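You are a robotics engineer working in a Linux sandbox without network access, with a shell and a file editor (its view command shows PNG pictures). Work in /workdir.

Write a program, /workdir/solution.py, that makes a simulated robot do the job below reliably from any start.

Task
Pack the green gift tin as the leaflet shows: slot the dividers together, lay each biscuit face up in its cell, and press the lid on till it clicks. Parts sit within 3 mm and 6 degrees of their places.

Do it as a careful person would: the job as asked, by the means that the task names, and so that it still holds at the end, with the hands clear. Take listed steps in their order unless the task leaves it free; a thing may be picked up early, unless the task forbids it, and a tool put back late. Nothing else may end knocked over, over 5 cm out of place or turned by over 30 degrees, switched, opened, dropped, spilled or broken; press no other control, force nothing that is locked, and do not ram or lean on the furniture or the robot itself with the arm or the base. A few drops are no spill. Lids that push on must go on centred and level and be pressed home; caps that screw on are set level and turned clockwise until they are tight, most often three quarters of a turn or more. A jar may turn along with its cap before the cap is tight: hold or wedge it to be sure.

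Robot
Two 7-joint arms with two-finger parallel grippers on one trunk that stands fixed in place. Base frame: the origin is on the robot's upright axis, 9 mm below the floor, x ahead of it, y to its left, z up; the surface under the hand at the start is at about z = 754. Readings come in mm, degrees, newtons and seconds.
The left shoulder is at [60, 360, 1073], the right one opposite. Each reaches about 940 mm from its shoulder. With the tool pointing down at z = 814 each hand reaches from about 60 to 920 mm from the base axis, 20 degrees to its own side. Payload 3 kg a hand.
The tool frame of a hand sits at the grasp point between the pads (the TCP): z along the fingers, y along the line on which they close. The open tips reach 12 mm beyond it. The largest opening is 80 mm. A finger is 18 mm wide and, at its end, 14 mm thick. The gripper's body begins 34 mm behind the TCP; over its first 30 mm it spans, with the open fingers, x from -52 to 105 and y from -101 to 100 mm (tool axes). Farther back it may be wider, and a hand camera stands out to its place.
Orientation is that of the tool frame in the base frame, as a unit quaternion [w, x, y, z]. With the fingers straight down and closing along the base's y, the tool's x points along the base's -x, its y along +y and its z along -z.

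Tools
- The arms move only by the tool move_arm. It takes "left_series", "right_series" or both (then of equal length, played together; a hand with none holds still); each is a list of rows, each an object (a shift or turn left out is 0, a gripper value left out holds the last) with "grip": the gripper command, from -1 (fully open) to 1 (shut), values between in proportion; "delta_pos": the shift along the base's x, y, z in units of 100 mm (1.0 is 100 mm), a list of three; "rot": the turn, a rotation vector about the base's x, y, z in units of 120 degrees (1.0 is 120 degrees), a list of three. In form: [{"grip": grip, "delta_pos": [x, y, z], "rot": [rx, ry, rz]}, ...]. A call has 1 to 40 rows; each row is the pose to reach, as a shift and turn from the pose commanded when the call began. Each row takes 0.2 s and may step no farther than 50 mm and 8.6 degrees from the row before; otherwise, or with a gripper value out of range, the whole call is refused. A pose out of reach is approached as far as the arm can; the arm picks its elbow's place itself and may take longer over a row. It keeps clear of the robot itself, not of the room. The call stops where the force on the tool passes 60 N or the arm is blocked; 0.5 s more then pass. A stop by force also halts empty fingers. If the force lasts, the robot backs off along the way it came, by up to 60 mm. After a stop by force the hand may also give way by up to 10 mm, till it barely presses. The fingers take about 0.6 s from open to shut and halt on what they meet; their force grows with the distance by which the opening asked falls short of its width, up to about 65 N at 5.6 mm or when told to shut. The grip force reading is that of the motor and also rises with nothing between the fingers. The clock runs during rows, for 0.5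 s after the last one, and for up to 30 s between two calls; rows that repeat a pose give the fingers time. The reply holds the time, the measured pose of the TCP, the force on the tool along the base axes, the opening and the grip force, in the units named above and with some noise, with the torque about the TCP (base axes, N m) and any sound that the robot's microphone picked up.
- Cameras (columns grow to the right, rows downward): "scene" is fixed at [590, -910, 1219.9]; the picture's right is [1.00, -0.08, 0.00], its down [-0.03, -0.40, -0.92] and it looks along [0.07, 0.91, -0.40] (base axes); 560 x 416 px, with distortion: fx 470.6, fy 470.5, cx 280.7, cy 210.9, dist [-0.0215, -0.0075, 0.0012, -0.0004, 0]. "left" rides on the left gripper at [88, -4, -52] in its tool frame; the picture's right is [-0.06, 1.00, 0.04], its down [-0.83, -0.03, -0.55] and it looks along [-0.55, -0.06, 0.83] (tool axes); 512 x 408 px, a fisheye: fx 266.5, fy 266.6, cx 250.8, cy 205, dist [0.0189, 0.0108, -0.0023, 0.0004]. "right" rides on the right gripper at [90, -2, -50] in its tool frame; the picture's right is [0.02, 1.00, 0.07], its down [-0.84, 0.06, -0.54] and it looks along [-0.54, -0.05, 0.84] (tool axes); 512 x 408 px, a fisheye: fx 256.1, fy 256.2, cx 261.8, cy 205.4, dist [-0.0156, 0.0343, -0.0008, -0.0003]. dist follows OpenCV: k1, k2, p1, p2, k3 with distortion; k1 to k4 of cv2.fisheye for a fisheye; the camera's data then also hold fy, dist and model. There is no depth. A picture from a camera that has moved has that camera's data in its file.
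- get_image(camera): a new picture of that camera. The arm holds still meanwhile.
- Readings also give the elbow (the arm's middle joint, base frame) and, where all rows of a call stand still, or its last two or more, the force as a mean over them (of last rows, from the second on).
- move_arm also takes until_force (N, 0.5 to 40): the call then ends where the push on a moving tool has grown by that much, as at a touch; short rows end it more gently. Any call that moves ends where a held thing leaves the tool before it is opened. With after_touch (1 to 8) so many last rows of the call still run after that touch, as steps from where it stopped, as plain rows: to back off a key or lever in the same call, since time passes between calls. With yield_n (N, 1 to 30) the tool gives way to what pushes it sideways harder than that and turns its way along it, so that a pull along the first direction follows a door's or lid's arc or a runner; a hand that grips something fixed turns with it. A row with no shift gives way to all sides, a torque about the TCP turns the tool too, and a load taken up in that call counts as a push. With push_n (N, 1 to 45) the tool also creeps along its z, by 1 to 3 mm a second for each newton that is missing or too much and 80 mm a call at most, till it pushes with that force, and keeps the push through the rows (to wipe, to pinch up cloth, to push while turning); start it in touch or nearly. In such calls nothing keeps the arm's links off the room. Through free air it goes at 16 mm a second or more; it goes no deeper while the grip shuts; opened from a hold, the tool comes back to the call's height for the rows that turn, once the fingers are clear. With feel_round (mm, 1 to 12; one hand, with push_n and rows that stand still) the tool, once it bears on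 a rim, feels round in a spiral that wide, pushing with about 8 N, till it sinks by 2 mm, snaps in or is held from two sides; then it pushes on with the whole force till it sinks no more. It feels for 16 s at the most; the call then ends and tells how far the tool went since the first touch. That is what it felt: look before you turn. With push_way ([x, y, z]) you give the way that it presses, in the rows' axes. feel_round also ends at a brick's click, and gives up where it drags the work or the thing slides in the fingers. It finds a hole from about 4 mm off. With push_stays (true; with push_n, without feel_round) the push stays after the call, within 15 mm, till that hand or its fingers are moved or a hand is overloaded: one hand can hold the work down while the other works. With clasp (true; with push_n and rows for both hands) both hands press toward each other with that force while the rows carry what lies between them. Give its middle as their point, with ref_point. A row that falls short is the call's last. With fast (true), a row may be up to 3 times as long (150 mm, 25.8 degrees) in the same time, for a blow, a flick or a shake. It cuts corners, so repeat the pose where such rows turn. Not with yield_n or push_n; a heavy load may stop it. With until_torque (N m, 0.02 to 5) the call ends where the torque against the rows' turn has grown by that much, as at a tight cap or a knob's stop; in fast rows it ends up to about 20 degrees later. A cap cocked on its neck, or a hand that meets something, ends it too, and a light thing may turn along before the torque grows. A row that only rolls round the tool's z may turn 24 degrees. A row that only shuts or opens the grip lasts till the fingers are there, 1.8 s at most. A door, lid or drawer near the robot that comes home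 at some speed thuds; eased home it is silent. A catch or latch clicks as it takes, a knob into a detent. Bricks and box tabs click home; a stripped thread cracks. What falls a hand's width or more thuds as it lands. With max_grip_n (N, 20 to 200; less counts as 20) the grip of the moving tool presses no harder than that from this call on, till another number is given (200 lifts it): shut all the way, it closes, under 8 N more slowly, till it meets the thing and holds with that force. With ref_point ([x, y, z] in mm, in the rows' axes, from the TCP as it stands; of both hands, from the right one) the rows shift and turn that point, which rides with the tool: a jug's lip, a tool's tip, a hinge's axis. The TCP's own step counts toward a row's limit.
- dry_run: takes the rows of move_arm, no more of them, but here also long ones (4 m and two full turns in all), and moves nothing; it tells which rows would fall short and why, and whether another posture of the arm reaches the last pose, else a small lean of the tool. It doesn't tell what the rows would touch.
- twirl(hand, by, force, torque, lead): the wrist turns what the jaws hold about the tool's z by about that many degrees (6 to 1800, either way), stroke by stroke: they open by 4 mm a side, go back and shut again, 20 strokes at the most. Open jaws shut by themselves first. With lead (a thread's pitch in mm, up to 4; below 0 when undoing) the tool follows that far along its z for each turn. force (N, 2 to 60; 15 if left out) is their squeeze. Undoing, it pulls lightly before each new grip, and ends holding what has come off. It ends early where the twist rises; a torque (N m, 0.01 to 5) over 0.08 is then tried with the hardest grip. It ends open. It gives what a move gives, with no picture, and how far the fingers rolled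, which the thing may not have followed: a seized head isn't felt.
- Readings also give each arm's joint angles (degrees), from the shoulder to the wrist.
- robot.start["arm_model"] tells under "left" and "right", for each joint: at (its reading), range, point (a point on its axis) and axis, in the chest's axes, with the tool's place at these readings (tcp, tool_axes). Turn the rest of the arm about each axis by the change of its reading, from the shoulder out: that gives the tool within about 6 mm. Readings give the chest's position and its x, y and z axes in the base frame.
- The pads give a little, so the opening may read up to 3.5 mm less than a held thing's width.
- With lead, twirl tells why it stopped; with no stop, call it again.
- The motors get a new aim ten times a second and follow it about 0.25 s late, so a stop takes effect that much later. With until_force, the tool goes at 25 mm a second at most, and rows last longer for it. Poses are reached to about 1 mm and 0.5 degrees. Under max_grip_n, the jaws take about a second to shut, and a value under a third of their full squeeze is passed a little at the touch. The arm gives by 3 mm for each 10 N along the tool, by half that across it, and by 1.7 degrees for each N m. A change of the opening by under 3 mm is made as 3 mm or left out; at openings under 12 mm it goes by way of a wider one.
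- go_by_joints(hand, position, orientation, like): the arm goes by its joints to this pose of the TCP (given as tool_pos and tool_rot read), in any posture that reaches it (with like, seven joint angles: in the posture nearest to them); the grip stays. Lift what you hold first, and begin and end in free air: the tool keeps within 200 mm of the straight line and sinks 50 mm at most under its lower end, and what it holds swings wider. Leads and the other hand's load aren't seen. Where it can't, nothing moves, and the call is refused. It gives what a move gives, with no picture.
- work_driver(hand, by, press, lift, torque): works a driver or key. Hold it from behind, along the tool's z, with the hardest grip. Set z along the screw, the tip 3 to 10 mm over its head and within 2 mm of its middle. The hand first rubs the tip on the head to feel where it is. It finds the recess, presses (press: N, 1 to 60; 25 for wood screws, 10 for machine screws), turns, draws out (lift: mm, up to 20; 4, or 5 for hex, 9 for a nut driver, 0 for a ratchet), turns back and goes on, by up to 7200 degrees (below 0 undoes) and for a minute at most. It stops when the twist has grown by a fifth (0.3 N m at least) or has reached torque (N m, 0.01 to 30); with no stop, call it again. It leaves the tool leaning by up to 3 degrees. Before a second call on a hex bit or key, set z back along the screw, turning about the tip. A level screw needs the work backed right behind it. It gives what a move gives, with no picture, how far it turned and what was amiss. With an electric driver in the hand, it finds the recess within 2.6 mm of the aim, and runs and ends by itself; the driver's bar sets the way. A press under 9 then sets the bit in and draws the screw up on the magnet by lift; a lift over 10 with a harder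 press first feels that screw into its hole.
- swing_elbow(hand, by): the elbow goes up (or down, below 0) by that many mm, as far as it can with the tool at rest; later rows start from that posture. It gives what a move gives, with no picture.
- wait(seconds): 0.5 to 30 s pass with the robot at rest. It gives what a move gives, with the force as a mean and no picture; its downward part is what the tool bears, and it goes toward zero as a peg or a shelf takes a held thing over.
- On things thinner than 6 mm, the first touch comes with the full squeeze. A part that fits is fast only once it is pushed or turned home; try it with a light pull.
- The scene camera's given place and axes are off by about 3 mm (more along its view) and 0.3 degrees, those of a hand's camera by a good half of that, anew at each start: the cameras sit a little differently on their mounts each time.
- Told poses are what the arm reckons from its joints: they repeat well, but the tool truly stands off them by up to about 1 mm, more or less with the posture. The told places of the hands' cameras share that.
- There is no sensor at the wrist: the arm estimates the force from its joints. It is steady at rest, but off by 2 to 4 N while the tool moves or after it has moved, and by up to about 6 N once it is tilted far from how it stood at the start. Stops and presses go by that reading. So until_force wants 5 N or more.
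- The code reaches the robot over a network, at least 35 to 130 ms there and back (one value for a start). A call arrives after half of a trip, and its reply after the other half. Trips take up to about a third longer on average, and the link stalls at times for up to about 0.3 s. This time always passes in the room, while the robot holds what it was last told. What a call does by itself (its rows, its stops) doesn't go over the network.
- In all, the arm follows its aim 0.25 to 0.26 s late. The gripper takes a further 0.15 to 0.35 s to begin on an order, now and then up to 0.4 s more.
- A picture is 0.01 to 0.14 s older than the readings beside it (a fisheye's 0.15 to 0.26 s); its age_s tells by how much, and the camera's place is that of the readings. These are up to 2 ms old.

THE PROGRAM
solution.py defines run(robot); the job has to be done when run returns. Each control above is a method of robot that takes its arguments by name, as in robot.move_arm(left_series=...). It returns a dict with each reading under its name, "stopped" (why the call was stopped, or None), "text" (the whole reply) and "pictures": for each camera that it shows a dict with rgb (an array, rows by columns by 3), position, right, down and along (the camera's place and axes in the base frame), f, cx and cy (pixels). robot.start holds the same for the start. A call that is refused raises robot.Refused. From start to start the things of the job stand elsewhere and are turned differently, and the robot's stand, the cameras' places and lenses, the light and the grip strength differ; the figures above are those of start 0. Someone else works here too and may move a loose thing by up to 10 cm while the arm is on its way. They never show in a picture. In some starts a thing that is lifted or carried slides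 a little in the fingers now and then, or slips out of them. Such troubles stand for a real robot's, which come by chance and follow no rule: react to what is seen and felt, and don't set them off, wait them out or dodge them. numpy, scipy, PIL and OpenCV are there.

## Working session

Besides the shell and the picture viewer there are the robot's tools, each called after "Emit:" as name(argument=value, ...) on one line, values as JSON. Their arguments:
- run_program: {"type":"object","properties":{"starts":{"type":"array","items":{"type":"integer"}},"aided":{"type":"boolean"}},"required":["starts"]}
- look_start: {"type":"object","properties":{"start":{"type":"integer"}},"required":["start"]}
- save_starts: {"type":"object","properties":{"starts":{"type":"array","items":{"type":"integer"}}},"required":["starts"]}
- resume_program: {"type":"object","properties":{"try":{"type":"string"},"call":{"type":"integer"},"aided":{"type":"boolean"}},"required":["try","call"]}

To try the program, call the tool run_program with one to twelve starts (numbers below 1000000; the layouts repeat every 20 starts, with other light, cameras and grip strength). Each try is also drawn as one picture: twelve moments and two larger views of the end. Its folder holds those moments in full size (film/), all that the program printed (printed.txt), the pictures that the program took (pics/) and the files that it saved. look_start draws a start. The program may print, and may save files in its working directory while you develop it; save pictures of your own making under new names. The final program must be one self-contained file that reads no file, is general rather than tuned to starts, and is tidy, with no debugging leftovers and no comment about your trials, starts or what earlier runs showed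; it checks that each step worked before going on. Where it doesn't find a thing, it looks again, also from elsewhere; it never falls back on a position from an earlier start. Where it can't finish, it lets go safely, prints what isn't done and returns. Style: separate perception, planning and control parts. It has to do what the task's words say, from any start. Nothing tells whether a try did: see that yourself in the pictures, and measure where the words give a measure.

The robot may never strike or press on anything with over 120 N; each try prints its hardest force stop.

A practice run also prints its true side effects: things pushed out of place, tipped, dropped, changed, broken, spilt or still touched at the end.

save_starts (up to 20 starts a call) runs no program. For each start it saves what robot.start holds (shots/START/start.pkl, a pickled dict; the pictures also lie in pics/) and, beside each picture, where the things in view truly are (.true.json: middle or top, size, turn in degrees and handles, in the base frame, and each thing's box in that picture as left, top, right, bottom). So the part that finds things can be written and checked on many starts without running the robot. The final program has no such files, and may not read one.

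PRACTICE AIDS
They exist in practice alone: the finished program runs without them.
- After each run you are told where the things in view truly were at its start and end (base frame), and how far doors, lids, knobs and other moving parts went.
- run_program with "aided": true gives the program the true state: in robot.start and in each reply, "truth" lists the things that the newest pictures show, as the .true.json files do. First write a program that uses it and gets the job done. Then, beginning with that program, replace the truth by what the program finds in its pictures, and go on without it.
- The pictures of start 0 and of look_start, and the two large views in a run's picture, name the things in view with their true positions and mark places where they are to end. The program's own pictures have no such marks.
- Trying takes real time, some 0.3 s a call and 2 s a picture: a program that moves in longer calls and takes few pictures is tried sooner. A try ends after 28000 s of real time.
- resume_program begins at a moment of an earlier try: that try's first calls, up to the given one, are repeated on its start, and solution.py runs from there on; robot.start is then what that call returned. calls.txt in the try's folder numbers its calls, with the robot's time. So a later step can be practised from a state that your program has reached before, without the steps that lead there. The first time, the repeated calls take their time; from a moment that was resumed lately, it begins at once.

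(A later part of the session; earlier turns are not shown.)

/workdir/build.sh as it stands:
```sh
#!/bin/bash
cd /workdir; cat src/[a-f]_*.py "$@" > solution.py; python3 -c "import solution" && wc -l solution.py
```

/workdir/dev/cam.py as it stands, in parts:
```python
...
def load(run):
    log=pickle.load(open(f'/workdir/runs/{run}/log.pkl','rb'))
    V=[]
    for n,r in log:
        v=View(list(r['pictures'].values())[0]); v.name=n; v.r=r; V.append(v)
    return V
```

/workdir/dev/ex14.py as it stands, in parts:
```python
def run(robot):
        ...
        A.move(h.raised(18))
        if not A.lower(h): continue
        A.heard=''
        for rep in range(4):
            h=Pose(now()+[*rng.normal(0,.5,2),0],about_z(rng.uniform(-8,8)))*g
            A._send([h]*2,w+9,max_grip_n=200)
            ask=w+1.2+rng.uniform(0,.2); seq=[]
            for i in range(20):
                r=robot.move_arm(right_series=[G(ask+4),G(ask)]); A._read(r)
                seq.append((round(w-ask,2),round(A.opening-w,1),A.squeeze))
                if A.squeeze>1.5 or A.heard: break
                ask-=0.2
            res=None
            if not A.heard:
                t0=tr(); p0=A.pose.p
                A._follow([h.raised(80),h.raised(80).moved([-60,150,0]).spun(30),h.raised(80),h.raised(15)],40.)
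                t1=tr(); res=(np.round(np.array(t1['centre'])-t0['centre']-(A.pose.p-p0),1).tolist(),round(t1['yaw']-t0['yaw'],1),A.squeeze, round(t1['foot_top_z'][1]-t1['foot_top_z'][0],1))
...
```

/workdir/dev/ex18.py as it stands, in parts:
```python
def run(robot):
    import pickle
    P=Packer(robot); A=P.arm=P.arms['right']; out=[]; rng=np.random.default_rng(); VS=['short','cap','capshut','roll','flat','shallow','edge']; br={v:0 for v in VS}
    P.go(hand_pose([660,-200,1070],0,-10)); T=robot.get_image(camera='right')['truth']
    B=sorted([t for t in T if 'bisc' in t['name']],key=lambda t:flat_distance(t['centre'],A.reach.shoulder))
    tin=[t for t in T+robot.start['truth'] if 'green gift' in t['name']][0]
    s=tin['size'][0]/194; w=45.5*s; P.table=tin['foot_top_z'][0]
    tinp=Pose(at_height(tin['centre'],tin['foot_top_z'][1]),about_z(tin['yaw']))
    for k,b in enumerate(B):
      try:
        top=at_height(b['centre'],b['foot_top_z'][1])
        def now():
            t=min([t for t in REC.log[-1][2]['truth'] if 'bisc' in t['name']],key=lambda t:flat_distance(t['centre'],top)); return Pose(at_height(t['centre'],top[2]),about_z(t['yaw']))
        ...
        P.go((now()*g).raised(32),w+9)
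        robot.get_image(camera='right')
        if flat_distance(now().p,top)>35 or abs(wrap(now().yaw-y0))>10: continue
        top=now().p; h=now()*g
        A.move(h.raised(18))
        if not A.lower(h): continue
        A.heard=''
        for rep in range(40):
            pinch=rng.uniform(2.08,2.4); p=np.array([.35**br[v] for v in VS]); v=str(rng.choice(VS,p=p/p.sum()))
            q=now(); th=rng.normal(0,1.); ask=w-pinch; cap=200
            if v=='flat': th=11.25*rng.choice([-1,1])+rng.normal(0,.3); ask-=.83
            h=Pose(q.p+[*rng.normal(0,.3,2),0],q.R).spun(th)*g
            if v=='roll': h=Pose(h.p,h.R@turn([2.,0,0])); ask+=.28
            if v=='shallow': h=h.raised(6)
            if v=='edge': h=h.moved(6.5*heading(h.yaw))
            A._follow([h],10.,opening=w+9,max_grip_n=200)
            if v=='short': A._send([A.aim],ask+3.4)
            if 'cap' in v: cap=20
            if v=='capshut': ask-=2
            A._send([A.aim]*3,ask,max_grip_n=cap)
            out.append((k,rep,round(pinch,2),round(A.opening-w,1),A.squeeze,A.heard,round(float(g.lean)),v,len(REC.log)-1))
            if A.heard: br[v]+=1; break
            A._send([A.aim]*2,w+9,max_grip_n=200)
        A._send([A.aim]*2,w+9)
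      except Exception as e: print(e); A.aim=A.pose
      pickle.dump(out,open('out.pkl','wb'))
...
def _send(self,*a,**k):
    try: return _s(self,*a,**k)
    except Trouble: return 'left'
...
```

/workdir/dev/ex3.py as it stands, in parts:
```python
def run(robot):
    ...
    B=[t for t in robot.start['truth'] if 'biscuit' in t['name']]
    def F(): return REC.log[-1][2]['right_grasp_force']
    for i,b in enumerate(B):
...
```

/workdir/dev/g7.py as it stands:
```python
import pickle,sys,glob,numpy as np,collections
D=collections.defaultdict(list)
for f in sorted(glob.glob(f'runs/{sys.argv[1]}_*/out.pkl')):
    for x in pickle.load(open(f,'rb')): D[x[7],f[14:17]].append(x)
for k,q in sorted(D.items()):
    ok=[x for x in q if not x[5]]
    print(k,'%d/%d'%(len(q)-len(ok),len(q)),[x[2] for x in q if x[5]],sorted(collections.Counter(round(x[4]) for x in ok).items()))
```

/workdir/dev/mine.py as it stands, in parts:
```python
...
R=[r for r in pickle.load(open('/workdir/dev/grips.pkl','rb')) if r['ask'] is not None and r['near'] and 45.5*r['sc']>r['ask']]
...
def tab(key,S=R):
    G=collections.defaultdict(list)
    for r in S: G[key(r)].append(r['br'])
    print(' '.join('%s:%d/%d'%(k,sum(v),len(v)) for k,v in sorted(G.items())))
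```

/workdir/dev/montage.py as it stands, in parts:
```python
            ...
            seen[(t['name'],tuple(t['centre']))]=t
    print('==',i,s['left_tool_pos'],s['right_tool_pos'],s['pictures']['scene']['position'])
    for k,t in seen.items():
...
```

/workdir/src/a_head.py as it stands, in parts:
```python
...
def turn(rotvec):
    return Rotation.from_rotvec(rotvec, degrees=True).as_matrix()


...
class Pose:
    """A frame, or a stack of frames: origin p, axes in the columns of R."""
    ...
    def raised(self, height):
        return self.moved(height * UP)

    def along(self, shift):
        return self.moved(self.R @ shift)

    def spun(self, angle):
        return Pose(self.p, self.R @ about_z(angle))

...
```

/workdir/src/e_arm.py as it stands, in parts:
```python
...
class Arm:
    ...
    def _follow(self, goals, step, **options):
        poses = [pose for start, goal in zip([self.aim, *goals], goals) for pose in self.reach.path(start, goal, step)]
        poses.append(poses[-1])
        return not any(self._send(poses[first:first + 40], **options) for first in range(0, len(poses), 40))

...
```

```bash
cd /workdir && cat dev/allgrips.py dev/mine.py
```

```text
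import pickle,glob,numpy as np,os
rows=[]
for f in sorted(glob.glob('/workdir/runs/*/rec.pkl')):
    try: log=pickle.load(open(f,'rb'))
    except Exception as e: print(f,e); continue
    run=f.split('/')[-2]; sc=None
    for l in log:
        for t in l[2].get('truth') or []:
            if 'green gift' in t['name']: sc=t['size'][0]/194
        if sc: break
    if not sc: continue
    cap={'left':200,'right':200}; last=log[0][2]; ask0={'left':80,'right':80}
    for i,l in enumerate(log):
        n,kw,r=l[:3]
        if n=='move_arm':
            for side in('left','right'):
                if side+'_series' not in kw: continue
                if 'max_grip_n' in kw: prevcap=cap[side]; cap[side]=kw['max_grip_n']
                else: prevcap=cap[side]
                gs=[x['grip'] for x in kw[side+'_series'] if 'grip' in x]
                ask=40*(1-gs[-1]) if gs else None
                p=np.array(last[side+'_tool_pos']); T=[t for t in last.get('truth') or [] if 'bisc' in t['name']]
                t=min(T,key=lambda t:np.linalg.norm(t['centre']-p)) if T else None
                near=t is not None and np.linalg.norm(t['centre']-p)<20
                br='crash' in str(r.get('heard'))
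                if (ask is not None and near and ask<45.5*sc and last[side+'_grip_width']>45.5*sc+1) or br:
                    rows.append(dict(run=run,i=i,side=side,sc=sc,ask=ask,cap=cap[side],prevcap=prevcap,o0=last[side+'_grip_width'],ask0=ask0[side],o1=r[side+'_grip_width'],f=r[side+'_grasp_force'],br=br,kind=t and t['name'][:4],d=t and np.round(t['centre']-p,1),dt=r['time_s']-last['time_s'],n=len(gs),tag=l[3] if len(l)>3 else '',near=near,yaw=t and t['yaw'],q=last[side+'_tool_rot'],stop=r['stopped']))
                if ask is not None: ask0[side]=ask
        if 'left_tool_pos' in r: last=r
pickle.dump(rows,open('/workdir/dev/grips.pkl','wb'))
import pickle,numpy as np,collections
from scipy.spatial.transform import Rotation
R=[r for r in pickle.load(open('/workdir/dev/grips.pkl','rb')) if r['ask'] is not None and r['near'] and 45.5*r['sc']>r['ask']]
for r in R:
    w,x,y,z=r['q']; M=Rotation.from_quat([x,y,z,w]).as_matrix(); r['rel']=(np.degrees(np.arctan2(M[1,1],M[0,1]))-r['yaw'])%360; r['lean']=np.degrees(np.arccos(min(1,-M[2,2]))); r['p']=45.5*r['sc']-r['ask']; r['start']=int(r['run'].split('start')[1])
def tab(key,S=R):
    G=collections.defaultdict(list)
    for r in S: G[key(r)].append(r['br'])
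    print(' '.join('%s:%d/%d'%(k,sum(v),len(v)) for k,v in sorted(G.items())))
```

```bash
cd /workdir && python3 - <<'E'
exec(open('dev/mine.py').read())
for r in R: r['th']=abs((r['rel']+11.25)%22.5-11.25); r['pe']=r['p']-45.5*(1-np.cos(np.radians(r['th'])))
HI={107,109,111,112,116,117,200,204,212,217,218,314}
S=[r for r in R if r['cap']==20 and r['pe']>2.1 and r['start'] in HI]
tab(lambda r:int(r['th']//2)*2,S); tab(lambda r:round(r['lean']/9)*9,S); tab(lambda r:r['start'],S); tab(lambda r:min(6,int(r['pe'])),S); tab(lambda r:round(r['d'][2]),S)
S=[r for r in R if r['cap']==20 and r['pe']>1.7 and r['start'] not in HI]
tab(lambda r:min(8,int(r['pe']*2)/2),S);tab(lambda r:(r['start'],r['pe']>6),S)
E
python3 - <<'E'
s=open('/workdir/dev/ex18.py').read()
s=s.replace("VS=['short','cap','capshut','roll','flat','shallow','edge']","VS=['vertex','off','flat','off-roll2','off-roll4','off-shallow','flat-roll4']")
a=s.index("            pinch=rng.uniform(2.08"); b=s.index("            A._send([A.aim]*3,ask")
new='''            pinch=rng.uniform(2.3,3.6); p=np.array([.4**br[v] for v in VS]); v=str(rng.choice(VS,p=p/p.sum()))
            q=now(); th=rng.normal(0,.7); ask=w-pinch; cap=20
            if 'flat' in v: th=11.25*rng.choice([-1,1])+rng.normal(0,.3); ask-=.83
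            if 'off' in v: th+=7.5*rng.choice([-1,1]); ask-=.39
            h=Pose(q.p+[*rng.normal(0,.3,2),0],q.R).spun(th)*g
            if 'roll' in v: c=h.along([0,0,6]); h=Pose(c.p,c.R@turn([float(v[-1]),0,0])).along([0,0,-6]).raised(.3*float(v[-1]))
            if 'shallow' in v: h=h.raised(3.5)
            A._follow([h],10.,opening=w+9,max_grip_n=200)
'''
open('/workdir/dev/ex19.py','w').write(s[:a]+new+s[b:])
E
cd /workdir; ./build.sh dev/ex19.py dev/rec.py
```

```text
0:2/113 2:0/120 4:3/86 6:6/101 8:3/104 10:2/72
0:4/186 9:5/235 18:6/173 27:1/2
107:6/160 109:1/51 112:4/156 116:0/4 200:2/16 212:2/107 217:1/4 218:0/4 314:0/94
2:9/275 3:4/142 4:0/12 6:3/167
-12:1/36 -11:7/136 -10:5/298 -9:3/102 -8:0/23 -7:0/1
1.5:0/84 2.0:0/140 2.5:0/98 3.0:1/48 3.5:0/39 4.0:0/6 8:18/126
(6, np.False_):0/114 (6, np.True_):2/9 (18, np.True_):0/9 (102, np.False_):0/155 (102, np.True_):4/28 (205, np.False_):0/5 (209, np.False_):0/37 (209, np.True_):6/20 (301, np.False_):0/38 (301, np.True_):4/22 (312, np.False_):1/66 (312, np.True_):2/38
1422 solution.py
```

Emit:
run_program(starts=[109,112,217], aided=true)

```text
start 109: the program ran to its end; ended at 791 s after 506 calls; force stops 0; side effects: linzer chocolate broken; linzer chocolate broken; linzer apricot broken; linzer apricot is still touched; bit~2/1 is still touched; picture: runs/037_start109/film.png
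truly, at the start (base frame, mm): green gift tin middle [718.0, 81.0, 773.0], turned 120.0 degrees; card divider middle [452.0, 329.0, 774.0], turned -80.0 degrees; card divider middle [482.0, 334.0, 774.0], turned 100.0 degrees; card divider middle [513.0, 339.0, 774.0], turned 100.0 degrees; card divider middle [543.0, 344.0, 774.0], turned 100.0 degrees; chocolate sandwich biscuit middle [679.0, -233.0, 766.0], turned 41.0 degrees; chocolate sandwich biscuit middle [653.0, -173.0, 766.0], turned 152.0 degrees; chocolate sandwich biscuit middle [751.0, -316.0, 766.0], turned -68.0 degrees; chocolate sandwich biscuit middle [735.0, -228.0, 766.0], turned -70.0 degrees; apricot sandwich biscuit middle [551.0, -228.0, 765.0], turned 25.0 degrees; apricot sandwich biscuit middle [562.0, -342.0, 765.0], turned -43.0 degrees; apricot sandwich biscuit middle [764.0, -149.0, 765.0], turned -4.0 degrees; apricot sandwich biscuit middle [564.0, -168.0, 765.0], turned 36.0 degrees; raspberry sandwich biscuit middle [640.0, -316.0, 765.0], turned -117.0 degrees; gift tin lid middle [660.0, 359.0, 784.0], turned -172.0 degrees; small baking tray middle [662.0, -240.0, 760.0], turned -96.0 degrees
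truly, at the end (base frame, mm): green gift tin middle [718.0, 81.0, 773.0], turned 120.0 degrees; card divider middle [452.0, 329.0, 774.0], turned -80.0 degrees; card divider middle [482.0, 334.0, 774.0], turned 100.0 degrees; card divider middle [513.0, 339.0, 774.0], turned 100.0 degrees; card divider middle [543.0, 344.0, 774.0], turned 100.0 degrees; chocolate sandwich biscuit middle [-9358.0, 14657.0, -59983.0], turned 41.0 degrees; chocolate sandwich biscuit middle [650.0, -172.0, 766.0], turned 151.0 degrees; chocolate sandwich biscuit middle [752.0, -314.0, 766.0], turned -67.0 degrees; chocolate sandwich biscuit middle [-9548.0, 17651.0, -59983.0], turned -69.0 degrees; apricot sandwich biscuit middle [545.0, -217.0, 765.0], turned 27.0 degrees; apricot sandwich biscuit middle [563.0, -343.0, 765.0], turned -42.0 degrees; apricot sandwich biscuit middle [775.0, -145.0, 765.0], turned -9.0 degrees; apricot sandwich biscuit middle [-9801.0, 21643.0, -59984.0], turned 37.0 degrees; raspberry sandwich biscuit middle [641.0, -309.0, 765.0], turned -117.0 degrees; gift tin lid middle [660.0, 359.0, 784.0], turned -172.0 degrees; small baking tray middle [662.0, -242.0, 760.0], turned -95.0 degrees

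start 112: the program ran to its end; ended at 1170 s after 789 calls; force stops 1, the hardest at 101 N; side effects: linzer chocolate broken; linzer apricot broken; linzer raspberry broken; picture: runs/037_start112/film.png
truly, at the start (base frame, mm): green gift tin middle [698.0, 232.0, 756.0], turned -101.0 degrees; card divider middle [441.0, 521.0, 757.0], turned 88.0 degrees; card divider middle [472.0, 519.0, 757.0], turned 88.0 degrees; card divider middle [504.0, 518.0, 757.0], turned 88.0 degrees; card divider middle [535.0, 517.0, 757.0], turned 88.0 degrees; chocolate sandwich biscuit middle [594.0, -53.0, 748.0], turned -111.0 degrees; chocolate sandwich biscuit middle [564.0, -153.0, 748.0], turned 99.0 degrees; chocolate sandwich biscuit middle [668.0, -226.0, 748.0], turned 59.0 degrees; chocolate sandwich biscuit middle [762.0, -121.0, 748.0], turned -16.0 degrees; apricot sandwich biscuit middle [597.0, -198.0, 748.0], turned 151.0 degrees; apricot sandwich biscuit middle [740.0, -38.0, 748.0], turned 77.0 degrees; apricot sandwich biscuit middle [679.0, -152.0, 748.0], turned 173.0 degrees; apricot sandwich biscuit middle [744.0, -209.0, 748.0], turned -156.0 degrees; raspberry sandwich biscuit middle [653.0, -61.0, 748.0], turned 80.0 degrees; gift tin lid middle [660.0, 513.0, 767.0], turned 88.0 degrees; small baking tray middle [669.0, -128.0, 743.0], turned -89.0 degrees
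truly, at the end (base frame, mm): green gift tin middle [698.0, 232.0, 756.0], turned -101.0 degrees; card divider middle [441.0, 521.0, 757.0], turned 88.0 degrees; card divider middle [472.0, 519.0, 757.0], turned 88.0 degrees; card divider middle [504.0, 518.0, 757.0], turned 88.0 degrees; card divider middle [535.0, 517.0, 757.0], turned 88.0 degrees; chocolate sandwich biscuit middle [594.0, -49.0, 748.0], turned -111.0 degrees; chocolate sandwich biscuit middle [568.0, -140.0, 748.0], turned 99.0 degrees; chocolate sandwich biscuit middle [664.0, -209.0, 748.0], turned 59.0 degrees; chocolate sandwich biscuit middle [-10511.0, 17192.0, -60001.0], turned -16.0 degrees; apricot sandwich biscuit middle [572.0, -203.0, 748.0], turned 153.0 degrees; apricot sandwich biscuit middle [736.0, -39.0, 748.0], turned 79.0 degrees; apricot sandwich biscuit middle [676.0, -128.0, 748.0], turned 176.0 degrees; apricot sandwich biscuit middle [-10988.0, 21164.0, -60001.0], turned -156.0 degrees; raspberry sandwich biscuit middle [-11107.0, 22156.0, -60001.0], turned 80.0 degrees; gift tin lid middle [660.0, 513.0, 767.0], turned 88.0 degrees; small baking tray middle [671.0, -128.0, 743.0], turned -89.0 degrees

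start 217: the program ran to its end; ended at 1020 s after 699 calls; force stops 0; side effects: linzer chocolate broken; linzer apricot broken; linzer apricot broken; picture: runs/037_start217/film.png
truly, at the start (base frame, mm): green gift tin middle [714.0, 161.0, 772.0], turned -89.0 degrees; card divider middle [466.0, 421.0, 773.0], turned 87.0 degrees; card divider middle [498.0, 420.0, 773.0], turned 87.0 degrees; card divider middle [531.0, 418.0, 773.0], turned 88.0 degrees; card divider middle [563.0, 417.0, 773.0], turned 87.0 degrees; chocolate sandwich biscuit middle [707.0, -111.0, 765.0], turned 13.0 degrees; chocolate sandwich biscuit middle [528.0, -127.0, 765.0], turned -137.0 degrees; chocolate sandwich biscuit middle [638.0, -241.0, 765.0], turned -73.0 degrees; chocolate sandwich biscuit middle [712.0, -198.0, 765.0], turned -60.0 degrees; apricot sandwich biscuit middle [541.0, -221.0, 764.0], turned -25.0 degrees; apricot sandwich biscuit middle [629.0, -68.0, 764.0], turned 179.0 degrees; apricot sandwich biscuit middle [615.0, -140.0, 764.0], turned 22.0 degrees; apricot sandwich biscuit middle [704.0, -45.0, 764.0], turned -56.0 degrees; raspberry sandwich biscuit middle [528.0, -39.0, 764.0], turned -14.0 degrees; gift tin lid middle [717.0, 480.0, 783.0], turned 117.0 degrees; divider board middle [622.0, 415.0, 759.0], turned -93.0 degrees
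truly, at the end (base frame, mm): green gift tin middle [714.0, 161.0, 772.0], turned -89.0 degrees; card divider middle [466.0, 421.0, 773.0], turned 87.0 degrees; card divider middle [498.0, 420.0, 773.0], turned 87.0 degrees; card divider middle [531.0, 418.0, 773.0], turned 88.0 degrees; card divider middle [563.0, 417.0, 773.0], turned 87.0 degrees; chocolate sandwich biscuit middle [714.0, -120.0, 765.0], turned 13.0 degrees; chocolate sandwich biscuit middle [542.0, -167.0, 765.0], turned -138.0 degrees; chocolate sandwich biscuit middle [638.0, -240.0, 765.0], turned -73.0 degrees; chocolate sandwich biscuit middle [-8911.0, 18107.0, -59985.0], turned -60.0 degrees; apricot sandwich biscuit middle [-8938.0, 19107.0, -59985.0], turned -25.0 degrees; apricot sandwich biscuit middle [635.0, -80.0, 764.0], turned 178.0 degrees; apricot sandwich biscuit middle [-8993.0, 21106.0, -59985.0], turned 22.0 degrees; apricot sandwich biscuit middle [716.0, -52.0, 764.0], turned -57.0 degrees; raspberry sandwich biscuit middle [529.0, -38.0, 764.0], turned -14.0 degrees; gift tin lid middle [717.0, 480.0, 783.0], turned 117.0 degrees; small baking tray middle [631.0, -132.0, 759.0], turned -88.0 degrees
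```

```bash
cd /workdir && python3 dev/g7.py '037'
```

```text
('flat', '109') 1/20 [3.21] [(16, 7), (18, 7), (19, 4), (20, 1)]
('flat', '112') 0/40 [] [(16, 6), (18, 25), (19, 9)]
('flat', '217') 2/13 [2.66, 2.93] [(13, 3), (14, 4), (15, 1), (16, 3)]
('flat-roll4', '109') 0/21 [] [(17, 4), (18, 15), (19, 2)]
('flat-roll4', '112') 1/34 [2.89] [(16, 1), (17, 5), (18, 23), (19, 4)]
('flat-roll4', '217') 0/38 [] [(12, 3), (13, 9), (14, 6), (15, 7), (16, 9), (17, 2), (18, 2)]
('off', '109') 1/23 [2.78] [(15, 1), (17, 3), (18, 14), (19, 4)]
('off', '112') 0/38 [] [(15, 3), (16, 3), (17, 1), (18, 26), (19, 5)]
('off', '217') 1/19 [2.76] [(12, 1), (14, 7), (15, 5), (16, 2), (18, 2), (19, 1)]
('off-roll2', '109') 0/24 [] [(16, 8), (17, 4), (18, 10), (19, 2)]
('off-roll2', '112') 1/31 [3.47] [(15, 1), (16, 2), (17, 7), (18, 19), (19, 1)]
('off-roll2', '217') 0/45 [] [(13, 4), (14, 13), (15, 6), (16, 13), (17, 4), (18, 5)]
('off-roll4', '109') 0/20 [] [(16, 3), (17, 4), (18, 12), (19, 1)]
('off-roll4', '112') 0/40 [] [(15, 1), (16, 1), (17, 13), (18, 19), (19, 6)]
('off-roll4', '217') 0/32 [] [(12, 1), (13, 6), (14, 11), (15, 4), (16, 8), (17, 1), (18, 1)]
('off-shallow', '109') 1/23 [3.45] [(16, 1), (18, 18), (19, 3)]
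('off-shallow', '112') 0/35 [] [(16, 1), (17, 3), (18, 31)]
('off-shallow', '217') 0/32 [] [(11, 1), (12, 5), (13, 10), (14, 5), (15, 6), (16, 1), (17, 2), (18, 2)]
('vertex', '109') 0/21 [] [(16, 1), (17, 1), (18, 10), (19, 9)]
('vertex', '112') 1/27 [3.24] [(15, 1), (16, 4), (17, 4), (18, 9), (19, 8)]
('vertex', '217') 0/37 [] [(13, 1), (14, 3), (15, 5), (16, 16), (17, 10), (18, 2)]
```

```bash
cd /workdir && python3 - <<'E'
import pickle,sys,glob,numpy as np,collections
D=collections.defaultdict(list)
for f in sorted(glob.glob(f'runs/03[567]_*/out.pkl')):
    for x in pickle.load(open(f,'rb')): D[f[5:8]=='037',x[7]].append(x)
for k,q in sorted(D.items()):
    ok=[x for x in q if not x[5]]
    print(k,[(t,np.round(np.percentile([x[3] for x in ok if x[6]==t] or [0],[10,50,90]),1).tolist()) for t in (0,10,18)],[(x[0],x[1],x[6]) for x in q if x[5]])
print([(x[0],x[3],x[4],x[6]) for x in D[False,'shallow']][:50])
E
```

```text
(False, 'cap') [(0, [-0.3, -0.3, -0.1]), (10, [-0.3, -0.3, -0.1]), (18, [-0.5, -0.3, -0.3])] [(6, 1, 0), (5, 0, 18)]
(False, 'capshut') [(0, [-0.3, -0.3, -0.1]), (10, [-0.4, -0.3, -0.1]), (18, [-0.6, -0.6, -0.3])] [(7, 2, 10)]
(False, 'edge') [(0, [-0.5, -0.3, -0.3]), (10, [-0.5, -0.3, -0.3]), (18, [-0.6, -0.6, -0.5])] [(5, 5, 18), (7, 6, 10), (7, 0, 10), (8, 2, 18), (6, 0, 0)]
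(False, 'flat') [(0, [-0.9, -0.9, -0.9]), (10, [-0.9, -0.9, -0.9]), (18, [-1.1, -0.9, -0.9])] [(2, 0, 18), (3, 4, 0), (4, 11, 10), (0, 16, 0), (3, 20, 0), (4, 20, 10), (1, 9, 10), (3, 24, 0), (4, 1, 10), (1, 18, 10), (4, 0, 10), (8, 39, 18)]
(False, 'roll') [(0, [-0.3, -0.3, -0.1]), (10, [-0.3, -0.3, -0.1]), (18, [-0.6, -0.3, -0.3])] [(8, 1, 18), (6, 0, 0)]
(False, 'shallow') [(0, [-0.8, -0.6, -0.5]), (10, [-0.6, -0.6, -0.5]), (18, [-2.7, -0.6, -0.5])] []
(False, 'short') [(0, [-0.3, -0.3, -0.1]), (10, [-0.4, -0.3, -0.3]), (18, [-0.6, -0.3, -0.3])] [(1, 0, 10), (1, 7, 10), (8, 35, 18), (2, 0, 18), (5, 8, 18), (0, 0, 0), (5, 6, 18)]
(True, 'flat') [(0, [-0.9, -0.9, -0.6]), (10, [-0.9, -0.9, -0.5]), (18, [-0.9, -0.9, -0.9])] [(2, 27, 18), (0, 23, 0), (4, 24, 10)]
(True, 'flat-roll4') [(0, [-0.9, -0.6, -0.5]), (10, [-0.9, -0.9, -0.6]), (18, [-1.0, -0.9, -0.6])] [(7, 0, 10)]
(True, 'off') [(0, [-0.6, -0.6, -0.5]), (10, [-0.8, -0.6, -0.3]), (18, [-0.9, -0.6, -0.5])] [(5, 2, 18), (6, 6, 0)]
(True, 'off-roll2') [(0, [-0.6, -0.6, -0.3]), (10, [-0.6, -0.6, -0.2]), (18, [-0.9, -0.6, -0.2])] [(6, 0, 0)]
(True, 'off-roll4') [(0, [-0.6, -0.5, -0.1]), (10, [-0.9, -0.6, -0.2]), (18, [-0.9, -0.9, -0.5])] []
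(True, 'off-shallow') [(0, [-0.9, -0.9, -0.6]), (10, [-1.0, -0.9, -0.8]), (18, [-1.0, -0.9, -0.6])] [(6, 0, 0)]
(True, 'vertex') [(0, [-0.5, -0.3, -0.2]), (10, [-0.5, -0.2, -0.2]), (18, [-0.6, -0.2, -0.2])] [(5, 2, 18)]
[(3, -0.5, 14.2, 0), (3, -0.5, 13.5, 0), (3, -0.9, 17.5, 0), (4, -0.9, 17.9, 10), (4, -0.5, 11.4, 10), (4, -0.5, 12.4, 10), (5, -0.5, 13.8, 18), (6, -0.5, 14.1, 0), (8, -0.5, 11.9, 18), (0, -0.6, 17.3, 0), (0, -0.6, 12.1, 0), (2, -2.4, 0.7, 18), (2, -2.7, 0.1, 18), (2, -2.7, 0.2, 18), (2, -2.7, 0.2, 18), (2, -2.4, 0.0, 18), (2, -2.7, 0.0, 18), (2, -2.7, 0.1, 18), (3, -0.6, 17.8, 0), (3, -0.6, 11.1, 0), (3, -0.6, 17.7, 0), (3, -0.6, 11.3, 0), (4, -0.6, 16.5, 10), (4, -0.6, 11.9, 10), (4, -0.6, 11.6, 10), (4, -0.6, 12.7, 10), (7, -0.6, 11.2, 10), (7, -0.6, 13.1, 10), (8, -0.6, 12.2, 18), (8, -0.6, 13.0, 18), (8, -0.6, 11.7, 18), (8, -0.6, 12.6, 18), (8, -0.6, 13.7, 18), (8, -0.6, 12.2, 18), (8, -0.6, 11.8, 18), (1, -0.5, 11.8, 10), (1, -0.5, 10.9, 10), (3, -0.9, 18.0, 0), (3, -0.5, 11.8, 0), (3, -0.5, 12.7, 0), (3, -0.5, 11.4, 0), (3, -0.5, 12.5, 0), (3, -0.5, 11.6, 0), (5, -2.4, 0.0, 18), (5, -2.4, 0.0, 18), (5, -0.5, 13.2, 18), (8, -0.5, 11.9, 18), (1, -0.6, 11.4, 10), (1, -0.6, 11.5, 10), (1, -0.6, 11.5, 10)]
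```

```bash
cd /workdir && python3 dev/allgrips.py; python3 - <<'E'
exec(open('dev/mine.py').read())
prev=None
for r in R:
    r['th']=abs((r['rel']+11.25)%22.5-11.25); r['pe']=r['p']-45.5*(1-np.cos(np.radians(r['th'])))
    r['first']=prev is None or prev['run']!=r['run'] or r['i']-prev['i']>5; r['afterbreak']=bool(prev and prev['run']==r['run'] and prev['br']); prev=r
HI={107,109,111,112,116,117,200,204,212,217,218,314}
for cap in (20,200):
  for lo,hi in((1.65,2.05),(2.05,2.42),(2.42,99)):
    S=[r for r in R if r['cap']==cap and lo<r['pe']<hi and r['start'] in HI]
    print(cap,lo,end=' '); tab(lambda r:(r['first'],r['afterbreak']),S)
S=[r for r in R if r['cap']==20 and r['pe']>2.05 and r['start'] in HI]
for r in S:
    if r['br']: print(r['run'],r['i'],r['first'],r['afterbreak'],r['kind'],'pe %.2f'%r['pe'],'o0 %.1f ask0 %.1f'%(r['o0']-45.5*r['sc'],r['ask0']-45.5*r['sc']),r['d'],round(r['lean']),'dt %.1f'%r['dt'],r['prevcap'])
tab(lambda r:r['kind'],S); tab(lambda r:round(r['dt'],1),S)
E
```

```text
20 1.65 (False, False):1/170 (True, False):0/18 (True, True):0/7
20 2.05 (False, False):4/254 (True, False):1/22 (True, True):2/14
20 2.42 (False, False):17/1108 (True, False):1/43 (True, True):4/22
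200 1.65 (False, False):1/607 (True, False):0/46 (True, True):1/19
200 2.05 (False, False):23/696 (True, False):5/47 (True, True):12/31
200 2.42 (False, False):16/117 (True, False):4/4 (True, True):8/8
019_start107 313 False False choc pe 3.04 o0 8.7 ask0 9.0 [ -2.3  -0.4 -10.2] 10 dt 1.7 20
019_start107 344 False False apri pe 2.54 o0 9.3 ask0 9.0 [ -3.4  -1.5 -10.6] 18 dt 1.6 20
019_start112 384 False False apri pe 2.08 o0 9.3 ask0 9.0 [-0.3  2.1 -9.5] 0 dt 2.1 20
019_start112 392 True True choc pe 2.11 o0 9.3 ask0 9.0 [ -2.1  -0.2 -11.2] 10 dt 2.4 20
021_start200 305 False False apri pe 2.16 o0 8.4 ask0 8.6 [ -3.6  -1.6 -10.4] 18 dt 1.3 200
023_start107 45 False False apri pe 43.63 o0 8.7 ask0 8.5 [-0.2  0.  -8.6] 0 dt 1.7 200
023_start107 185 False False choc pe 3.28 o0 4.8 ask0 5.0 [ -2.9  -2.2 -10.7] 18 dt 1.7 200
023_start107 270 False False apri pe 2.90 o0 4.5 ask0 4.2 [ -2.7  -2.  -10.5] 18 dt 1.8 200
023_start107 404 False False apri pe 43.44 o0 5.4 ask0 5.2 [ -1.6  -1.3 -10.6] 10 dt 2.0 200
023_start109 88 False False apri pe 41.35 o0 6.2 ask0 6.5 [ -3.8  -1.5 -11.1] 18 dt 1.8 200
023_start112 356 False False rasp pe 2.43 o0 7.2 ask0 6.8 [ -4.1  -1.3 -11. ] 18 dt 1.4 200
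023_start112 373 False False apri pe 2.34 o0 3.3 ask0 3.1 [-0.1  0.2 -8.6] 0 dt 1.1 200
023_start112 381 True True choc pe 3.11 o0 6.3 ask0 7.2 [ -2.3  -1.1 -11.7] 10 dt 1.6 200
023_start212 498 False False apri pe 3.54 o0 3.4 ask0 3.8 [-0.7 -0.1 -9.4] 0 dt 1.2 200
023_start212 524 False False choc pe 2.90 o0 3.6 ask0 3.6 [ -2.2   0.3 -10.7] 10 dt 1.4 200
024_start200 241 True False apri pe 2.52 o0 8.1 ask0 8.5 [ -4.3  -3.6 -10.3] 25 dt 1.7 200
024_start217 354 True False apri pe 2.15 o0 9.0 ask0 8.9 [  0.2  -0.2 -10. ] 0 dt 2.3 200
035_start109 119 False False choc pe 2.30 o0 9.7 ask0 9.0 [ 0.4 -0.2 -9.1] 0 dt 2.1 200
035_start112 364 True True rasp pe 2.30 o0 9.0 ask0 9.0 [ -3.7  -1.7 -10.5] 18 dt 1.7 200
035_start112 383 False False choc pe 4.20 o0 9.3 ask0 9.0 [ -1.4  -1.5 -10.8] 10 dt 2.0 200
037_start109 221 False False apri pe 3.21 o0 9.3 ask0 9.0 [ -3.   -3.6 -11. ] 18 dt 1.8 200
037_start109 487 False False choc pe 2.75 o0 9.3 ask0 9.0 [ -3.1  -0.2 -11. ] 18 dt 1.9 200
037_start109 495 True True choc pe 3.42 o0 9.3 ask0 9.0 [  0.1   0.1 -12.7] 0 dt 1.9 200
037_start112 645 False False rasp pe 3.23 o0 9.3 ask0 9.0 [ -2.8  -2.1 -10.7] 18 dt 1.7 200
037_start112 653 True True apri pe 3.40 o0 8.7 ask0 9.0 [ 0.6 -0.4 -9.2] 2 dt 1.9 200
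037_start112 662 True True choc pe 2.86 o0 9.3 ask0 9.0 [ -2.5   0.2 -12.5] 11 dt 1.9 200
037_start217 78 False False apri pe 2.63 o0 8.6 ask0 9.0 [-0.4  0.3 -9.3] 0 dt 2.6 200
037_start217 294 False False apri pe 2.98 o0 8.6 ask0 9.0 [ -1.6  -0.4 -10.4] 10 dt 1.8 200
037_start217 446 False False choc pe 2.73 o0 9.4 ask0 9.0 [ 0.3  0.3 -9.8] 0 dt 1.6 200
apri:15/756 choc:11/571 rasp:3/136
1.1:1/1 1.2:1/78 1.3:1/38 1.4:2/12 1.5:0/26 1.6:3/80 1.7:6/129 1.8:4/207 1.9:4/167 2.0:2/342 2.1:2/165 2.2:0/171 2.3:1/23 2.4:1/13 2.5:0/4 2.6:1/5 2.8:0/1 6.0:0/1
```

```bash
cd /workdir && python3 - <<'E'
exec(open('dev/mine.py').read())
prev=None
for r in R:
    r['th']=abs((r['rel']+11.25)%22.5-11.25); r['pe']=r['p']-45.5*(1-np.cos(np.radians(r['th'])))
    r['first']=prev is None or prev['run']!=r['run'] or r['i']-prev['i']>5; r['afterbreak']=bool(prev and prev['run']==r['run'] and prev['br']); prev=r
for run in ('032_start109','032_start112','035_start109','036_start109','035_start112','036_start112','032_start217'):
    S=[r for r in R if r['run']==run]
    o=[]
    for j,r in enumerate(S):
        if r['br'] or r['first']: o.append(('\n   ' if r['first'] else '')+'#%d %.2f:%.0f%s'%(j,r['pe'],r['f'],'B' if r['br'] else ''))
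    print(run,' '.join(o).replace('\n   ','| '))
import pickle
L=pickle.load(open('runs/037_start112/rec.pkl','rb'))
for i in range(640,664):
    l=L[i]; r=l[2]
    if l[0]=='move_arm': print(i,r['time_s'],len(l[1]['right_series']),'%.1f'%(40*(1-l[1]['right_series'][-1].get('grip',np.nan))),l[1].get('max_grip_n'),r['right_grip_width'],r['right_grasp_force'],r['right_tool_pos'],r['right_wrist_force'],r.get('heard'),(r['stopped'] or '')[:60])
E
```

```text
032_start109 | #0 2.20:18 #12 2.45:0B | #13 2.01:18 #27 2.46:0B | #28 2.05:19 #53 2.58:0B | #54 1.99:11 | #68 2.25:19B | #69 2.08:19B | #70 2.11:19B
032_start112 | #0 1.97:13 | #30 1.97:13 #57 2.53:0B | #58 2.21:18 | #88 2.06:19 #104 2.50:0B | #105 1.93:12 #126 2.59:0B | #127 2.09:18B | #128 2.19:19B | #129 1.96:13 #132 2.05:18B | #133 2.11:19
035_start109 | #0 2.35:0B | #1 2.40:0B | #2 2.36:14 #6 2.40:0B | #7 4.23:18 #18 2.29:25B | #19 2.34:15 #24 2.35:17B | #25 2.24:14 #26 2.30:19B | #27 4.17:16 #33 2.28:18B | #34 2.20:12 #35 2.05:19B
036_start109 | #0 2.12:19 | #5 2.32:12 #8 2.25:0B | #9 2.30:0B | #10 2.08:19 | #28 2.17:19 #32 2.28:0B | #33 1.84:18 #34 2.50:25B | #35 2.00:17 #43 2.39:19B | #44 2.08:18B | #45 2.37:23B | #46 4.37:18 #48 2.37:18B
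035_start112 | #0 2.36:17 | #2 2.14:12 #15 2.23:0B | #16 2.11:18 | #19 2.11:18 #22 2.27:0B | #23 2.15:18 | #63 2.17:19 | #66 2.09:16 #82 2.31:0B | #83 2.20:16 #103 2.21:24B | #104 2.30:18B | #105 2.22:11 #107 4.20:19B | #108 4.17:16 #143 2.34:25B
036_start112 | #0 2.29:0B | #1 1.97:18 #19 2.35:0B | #20 2.31:17 | #22 2.38:10 | #36 1.82:17 | #58 2.34:18 | #59 2.09:12 | #97 2.29:0B | #98 1.85:17 | #99 2.29:12 #102 2.23:18B | #103 2.20:18B | #104 2.17:16 | #107 2.19:12 | #114 2.08:16 #141 2.37:24B
032_start217 | #0 2.08:13 #12 2.38:0B | #13 1.93:14 #39 1.50:0B | #40 2.23:0B | #41 1.86:13 #62 1.58:14B | #63 2.08:14 #72 2.20:19B | #73 1.98:14 #98 1.46:14B | #99 1.83:13
640 948.2 2 52.2 200 51.6 0.0 [656.4, -58.9, 759.4] [-0.2, 0.8, -0.7] None 
641 949.7 5 52.2 200 51.6 0.2 [654.6, -57.8, 759.3] [0.3, -0.1, 0.2] None 
642 951.9 3 39.8 20 42.3 16.3 [654.8, -57.7, 758.6] [0.1, -0.1, -0.3] None 
643 953.2 2 52.2 200 52.5 0.2 [654.8, -57.7, 758.6] [0.2, -0.1, -0.2] None 
644 954.6 4 52.2 200 52.5 0.1 [654.8, -57.9, 758.7] [0.7, -0.1, 0.4] None 
645 956.3 3 39.9 20 39.9 0.0 [654.7, -57.9, 758.7] [0.6, 0.0, 0.5] crash stopped in row 3 (right hand): the held thing left the tool;
646 957.7 2 52.2 None 51.9 0.1 [654.7, -57.9, 758.6] [0.6, 0.1, 0.3] None 
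647 959.0 4 nan None 51.9 0.1 [654.8, -57.6, 834.7] [0.7, 0.7, 0.9] None 
648 962.0 12 52.2 None 51.9 0.0 [744.0, -209.1, 789.4] [0.1, -0.1, -0.1] None 
650 963.0 2 nan None 51.9 0.0 [744.3, -209.3, 775.1] [0.1, -0.2, -0.2] None 
651 964.8 6 nan None 51.9 0.0 [743.9, -209.4, 756.8] [-0.3, 0.3, 0.1] None 
652 965.9 3 52.2 200 51.9 0.1 [743.4, -208.6, 757.2] [0.3, -0.3, -0.4] None 
653 967.8 3 39.3 20 39.6 0.0 [744.7, -208.1, 761.7] [0.0, 0.0, 3.4] crash stopped in row 3 (right hand): the force on the tool passed 
654 968.9 2 52.2 None 52.5 0.0 [744.5, -208.3, 760.4] [0.5, -0.1, 0.0] None 
655 970.2 4 nan None 52.5 0.1 [744.6, -208.2, 834.4] [0.2, -1.2, 0.1] None 
656 972.0 6 52.2 None 52.5 0.0 [764.3, -120.4, 789.7] [0.2, 0.2, 0.5] None 
657 973.0 2 nan None 52.5 0.0 [765.9, -120.9, 791.5] [-0.3, 0.3, 0.1] None 
659 974.0 2 nan None 52.5 0.0 [765.6, -121.8, 777.7] [1.5, -0.4, -0.3] None 
660 975.7 6 nan None 52.5 0.1 [765.6, -121.8, 759.7] [0.9, -1.2, -0.9] None 
661 977.1 4 52.2 200 52.5 0.0 [765.5, -121.2, 760.5] [0.3, -0.7, -1.2] None 
662 979.0 3 39.4 20 39.3 0.0 [766.2, -120.7, 762.2] [0.1, 0.0, 0.5] crash stopped in row 3 (right hand): the held thing left the tool;
663 980.3 2 52.2 None 52.5 0.1 [766.2, -120.6, 762.0] [-0.3, -0.3, -0.3] None 
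```

```bash
cd /workdir && cat >> dev/mine.py <<'E'
prev=None
for r in R:
    r['th']=abs((r['rel']+11.25)%22.5-11.25); r['pe']=r['p']-45.5*(1-np.cos(np.radians(r['th'])))
    r['first']=prev is None or prev['run']!=r['run'] or r['i']-prev['i']>5; r['afterbreak']=bool(prev and prev['run']==r['run'] and prev['br']); prev=r
HI={107,109,111,112,116,117,200,204,212,217,218,314}
E
python3 - <<'E'
exec(open('dev/mine.py').read())
for cap in (20,200):
  for st in (107,109,112,217,200,212,314):
    S=[r for r in R if r['cap']==cap and (2.05<r['pe']<(2.42 if cap==200 else 99)) and r['start']==st and abs(r['ask0']-45.5*r['sc']-9)<.05]
    if S: print(cap,st,end='  '); tab(lambda r:round(r['o0']-45.5*r['sc'],1),S)
for st in (109,112,217):
    S=[r for r in R if r['run']=='037_start%d'%st]
    print(st,' '.join('%.1f>%s'%(r['o0']-45.5*r['sc'],'B' if r['br'] else '%.0f'%r['f']) for r in S[-45:]))
    G=collections.defaultdict(list)
    for r in S:
        if not r['br']: G[round(r['o0']-45.5*r['sc'],1)].append(r['f'])
    print({k:(len(v),np.round(np.percentile(v,[10,50,90]),1).tolist()) for k,v in sorted(G.items())})
E
```

```text
20 107  8.5:0/7 8.7:1/11 9.0:0/1 9.3:1/42 9.6:0/10
20 109  8.5:0/18 8.9:0/42 9.3:3/101 9.7:1/19
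20 112  8.4:0/20 8.7:1/122 9.0:1/80 9.3:5/187 9.6:0/2
20 217  8.6:2/88 9.0:0/38 9.4:1/90
20 212  9.3:0/2
20 314  9.2:0/1
200 109  8.5:4/16 8.9:9/69 9.3:2/6 9.7:0/2
200 112  8.4:0/24 8.7:10/138 9.0:0/3 9.3:0/25 9.6:0/5
200 217  8.6:1/33 9.0:2/23
200 200  8.7:1/61 9.1:0/2 9.7:0/45
200 212  8.7:1/5 8.9:0/78 9.1:0/3
200 314  8.7:0/40 9.0:0/36 9.5:0/1
109 8.9>16 8.9>18 9.3>18 9.3>18 9.3>18 9.3>18 9.3>18 9.3>17 9.3>18 8.5>16 9.3>18 8.9>18 9.3>18 9.3>18 8.9>19 9.3>18 9.3>18 9.7>19 8.9>16 9.3>18 9.3>18 8.9>18 9.3>18 9.3>18 9.3>18 9.7>18 9.3>17 9.3>18 9.3>18 9.3>19 9.3>18 9.3>18 9.3>18 9.3>19 9.3>16 9.3>19 8.9>19 9.3>18 9.3>18 9.3>17 9.3>18 8.9>16 9.3>17 9.3>B 9.3>B
{8.5: (15, [16.0, 17.6, 18.9]), 8.9: (27, [15.6, 17.3, 18.6]), 9.3: (92, [17.3, 18.0, 18.6]), 9.7: (15, [17.8, 18.3, 18.7])}
112 8.7>16 8.4>16 9.3>B 8.7>B 9.3>B 9.3>17 9.0>18 9.0>17 9.3>18 9.0>18 9.3>18 9.3>17 9.3>18 9.3>19 8.7>16 9.3>18 9.3>17 9.3>18 9.3>18 9.0>18 9.3>18 9.0>18 9.3>17 9.0>18 9.0>18 8.7>19 8.4>15 9.3>18 9.0>19 9.3>18 9.0>18 9.0>18 9.3>19 9.3>19 9.0>18 9.0>18 9.0>18 9.0>18 9.0>18 9.3>18 9.3>17 9.3>18 9.0>18 8.4>16 9.3>18
{8.4: (17, [15.9, 17.6, 18.9]), 8.7: (30, [15.4, 17.0, 18.8]), 9.0: (69, [17.3, 18.0, 18.5]), 9.3: (126, [17.2, 18.0, 18.7])}
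217 8.6>15 9.0>15 8.6>16 9.0>12 9.0>18 9.4>14 9.4>13 9.4>17 9.4>13 9.4>13 9.4>13 9.4>13 9.4>18 8.6>16 9.0>13 9.4>18 9.4>14 8.6>17 8.6>16 9.4>13 9.4>14 9.4>14 9.4>11 9.0>13 9.4>13 9.4>14 9.4>14 9.4>16 8.6>16 9.0>13 9.4>12 9.4>13 8.6>16 9.0>16 8.6>15 9.4>14 9.4>13 9.0>16 8.6>16 8.6>18 9.0>14 9.4>12 9.0>18 9.4>14 9.4>13
{8.6: (86, [14.6, 15.9, 17.0]), 9.0: (38, [13.0, 14.6, 16.5]), 9.4: (89, [12.5, 13.7, 17.1])}
```

```bash
cd /workdir && python3 - <<'E'
exec(open('dev/mine.py').read())
import pickle
P={109:[(679,-233),(653,-173),(751,-316),(735,-228),(551,-228),(562,-342),(764,-149),(564,-168),(640,-316)],112:[(594,-53),(564,-153),(668,-226),(762,-121),(597,-198),(740,-38),(679,-152),(744,-209),(653,-61)],217:[(707,-111),(528,-127),(638,-241),(712,-198),(541,-221),(629,-68),(615,-140),(704,-45),(528,-39)]}
cache={}
for st in P:
    S=[r for r in R if r['start']==st and r['pe']>2.05 and (r['cap']==20 or r['pe']<2.42)]
    for r in S:
        if r['run'] not in cache: cache={r['run']:pickle.load(open('runs/%s/rec.pkl'%r['run'],'rb'))}
        L=cache[r['run']]; p=np.array(L[r['i']-1][2][r['side']+'_tool_pos']); r['id']=min(P[st],key=lambda q:np.hypot(*(p[:2]-q))); r['F0']=L[r['i']-1][2][r['side']+'_wrist_force']; r['z']=p[2]
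    for cap in (20,200):
        print(st,cap,end=' '); tab(lambda r:r['id'],[r for r in S if r['cap']==cap and (cap==20 or r['th']<6)])
    print('   ',[(r['run'][:3],r['id'],r['cap'],round(r['lean']),r['d'].tolist()) for r in S if r['br'] and r['first']])
E
```

```text
109 20 (551, -228):0/54 (564, -168):2/36 (640, -316):0/64 (653, -173):0/65 (679, -233):1/6 (735, -228):2/2 (751, -316):0/5 (764, -149):0/1
109 200 (551, -228):2/25 (562, -342):0/1 (564, -168):2/13 (640, -316):0/18 (653, -173):0/21 (679, -233):3/17 (735, -228):2/3 (751, -316):4/5 (764, -149):2/5
    [('032', (735, -228), 200, 0, [-0.6, 0.4, -9.3]), ('032', (751, -316), 200, 10, [-2.4, 0.3, -10.6]), ('032', (764, -149), 200, 18, [-2.8, 3.3, -11.1]), ('033', (679, -233), 200, 17, [-4.3, -0.6, -6.5]), ('035', (551, -228), 200, 10, [-2.2, -1.0, -10.4]), ('035', (564, -168), 200, 18, [-2.7, -2.6, -10.9]), ('036', (564, -168), 200, 18, [-3.6, -1.1, -10.4]), ('036', (735, -228), 200, 2, [-0.3, 0.0, -9.4]), ('036', (751, -316), 200, 10, [-8.5, 0.8, -10.1]), ('037', (735, -228), 20, 0, [0.1, 0.1, -12.7])]
112 20 (564, -153):0/69 (594, -53):0/95 (597, -198):0/78 (653, -61):3/10 (668, -226):0/82 (679, -152):0/78 (740, -38):0/82 (744, -209):3/6 (762, -121):4/4
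112 200 (564, -153):1/18 (594, -53):0/49 (597, -198):1/32 (653, -61):2/3 (668, -226):0/31 (679, -152):0/30 (740, -38):1/47 (744, -209):3/3 (762, -121):1/3
    [('013', (744, -209), 200, 18, [3.7, 1.7, -9.9]), ('019', (762, -121), 20, 10, [-2.1, -0.2, -11.2]), ('023', (762, -121), 20, 10, [-2.3, -1.1, -11.7]), ('032', (653, -61), 200, 18, [-3.3, -2.2, -11.0]), ('032', (744, -209), 200, 0, [0.6, -0.3, -9.2]), ('035', (653, -61), 20, 18, [-3.7, -1.7, -10.5]), ('036', (564, -153), 200, 0, [0.0, 0.0, -10.3]), ('036', (679, -152), 200, 10, [-1.9, -0.2, -10.1]), ('036', (744, -209), 200, 0, [-7.0, 0.0, -9.1]), ('037', (744, -209), 20, 2, [0.6, -0.4, -9.2]), ('037', (762, -121), 20, 11, [-2.5, 0.2, -12.5])]
217 20 (528, -127):0/40 (541, -221):2/28 (615, -140):1/26 (629, -68):0/40 (704, -45):0/144 (707, -111):0/41 (712, -198):1/8
217 200 (528, -127):0/11 (541, -221):1/5 (615, -140):1/1 (629, -68):0/10 (704, -45):0/27 (707, -111):0/14 (712, -198):1/4
    [('024', (541, -221), 20, 0, [0.2, -0.2, -10.0]), ('032', (615, -140), 200, 10, [-2.2, -0.8, -10.2])]
```

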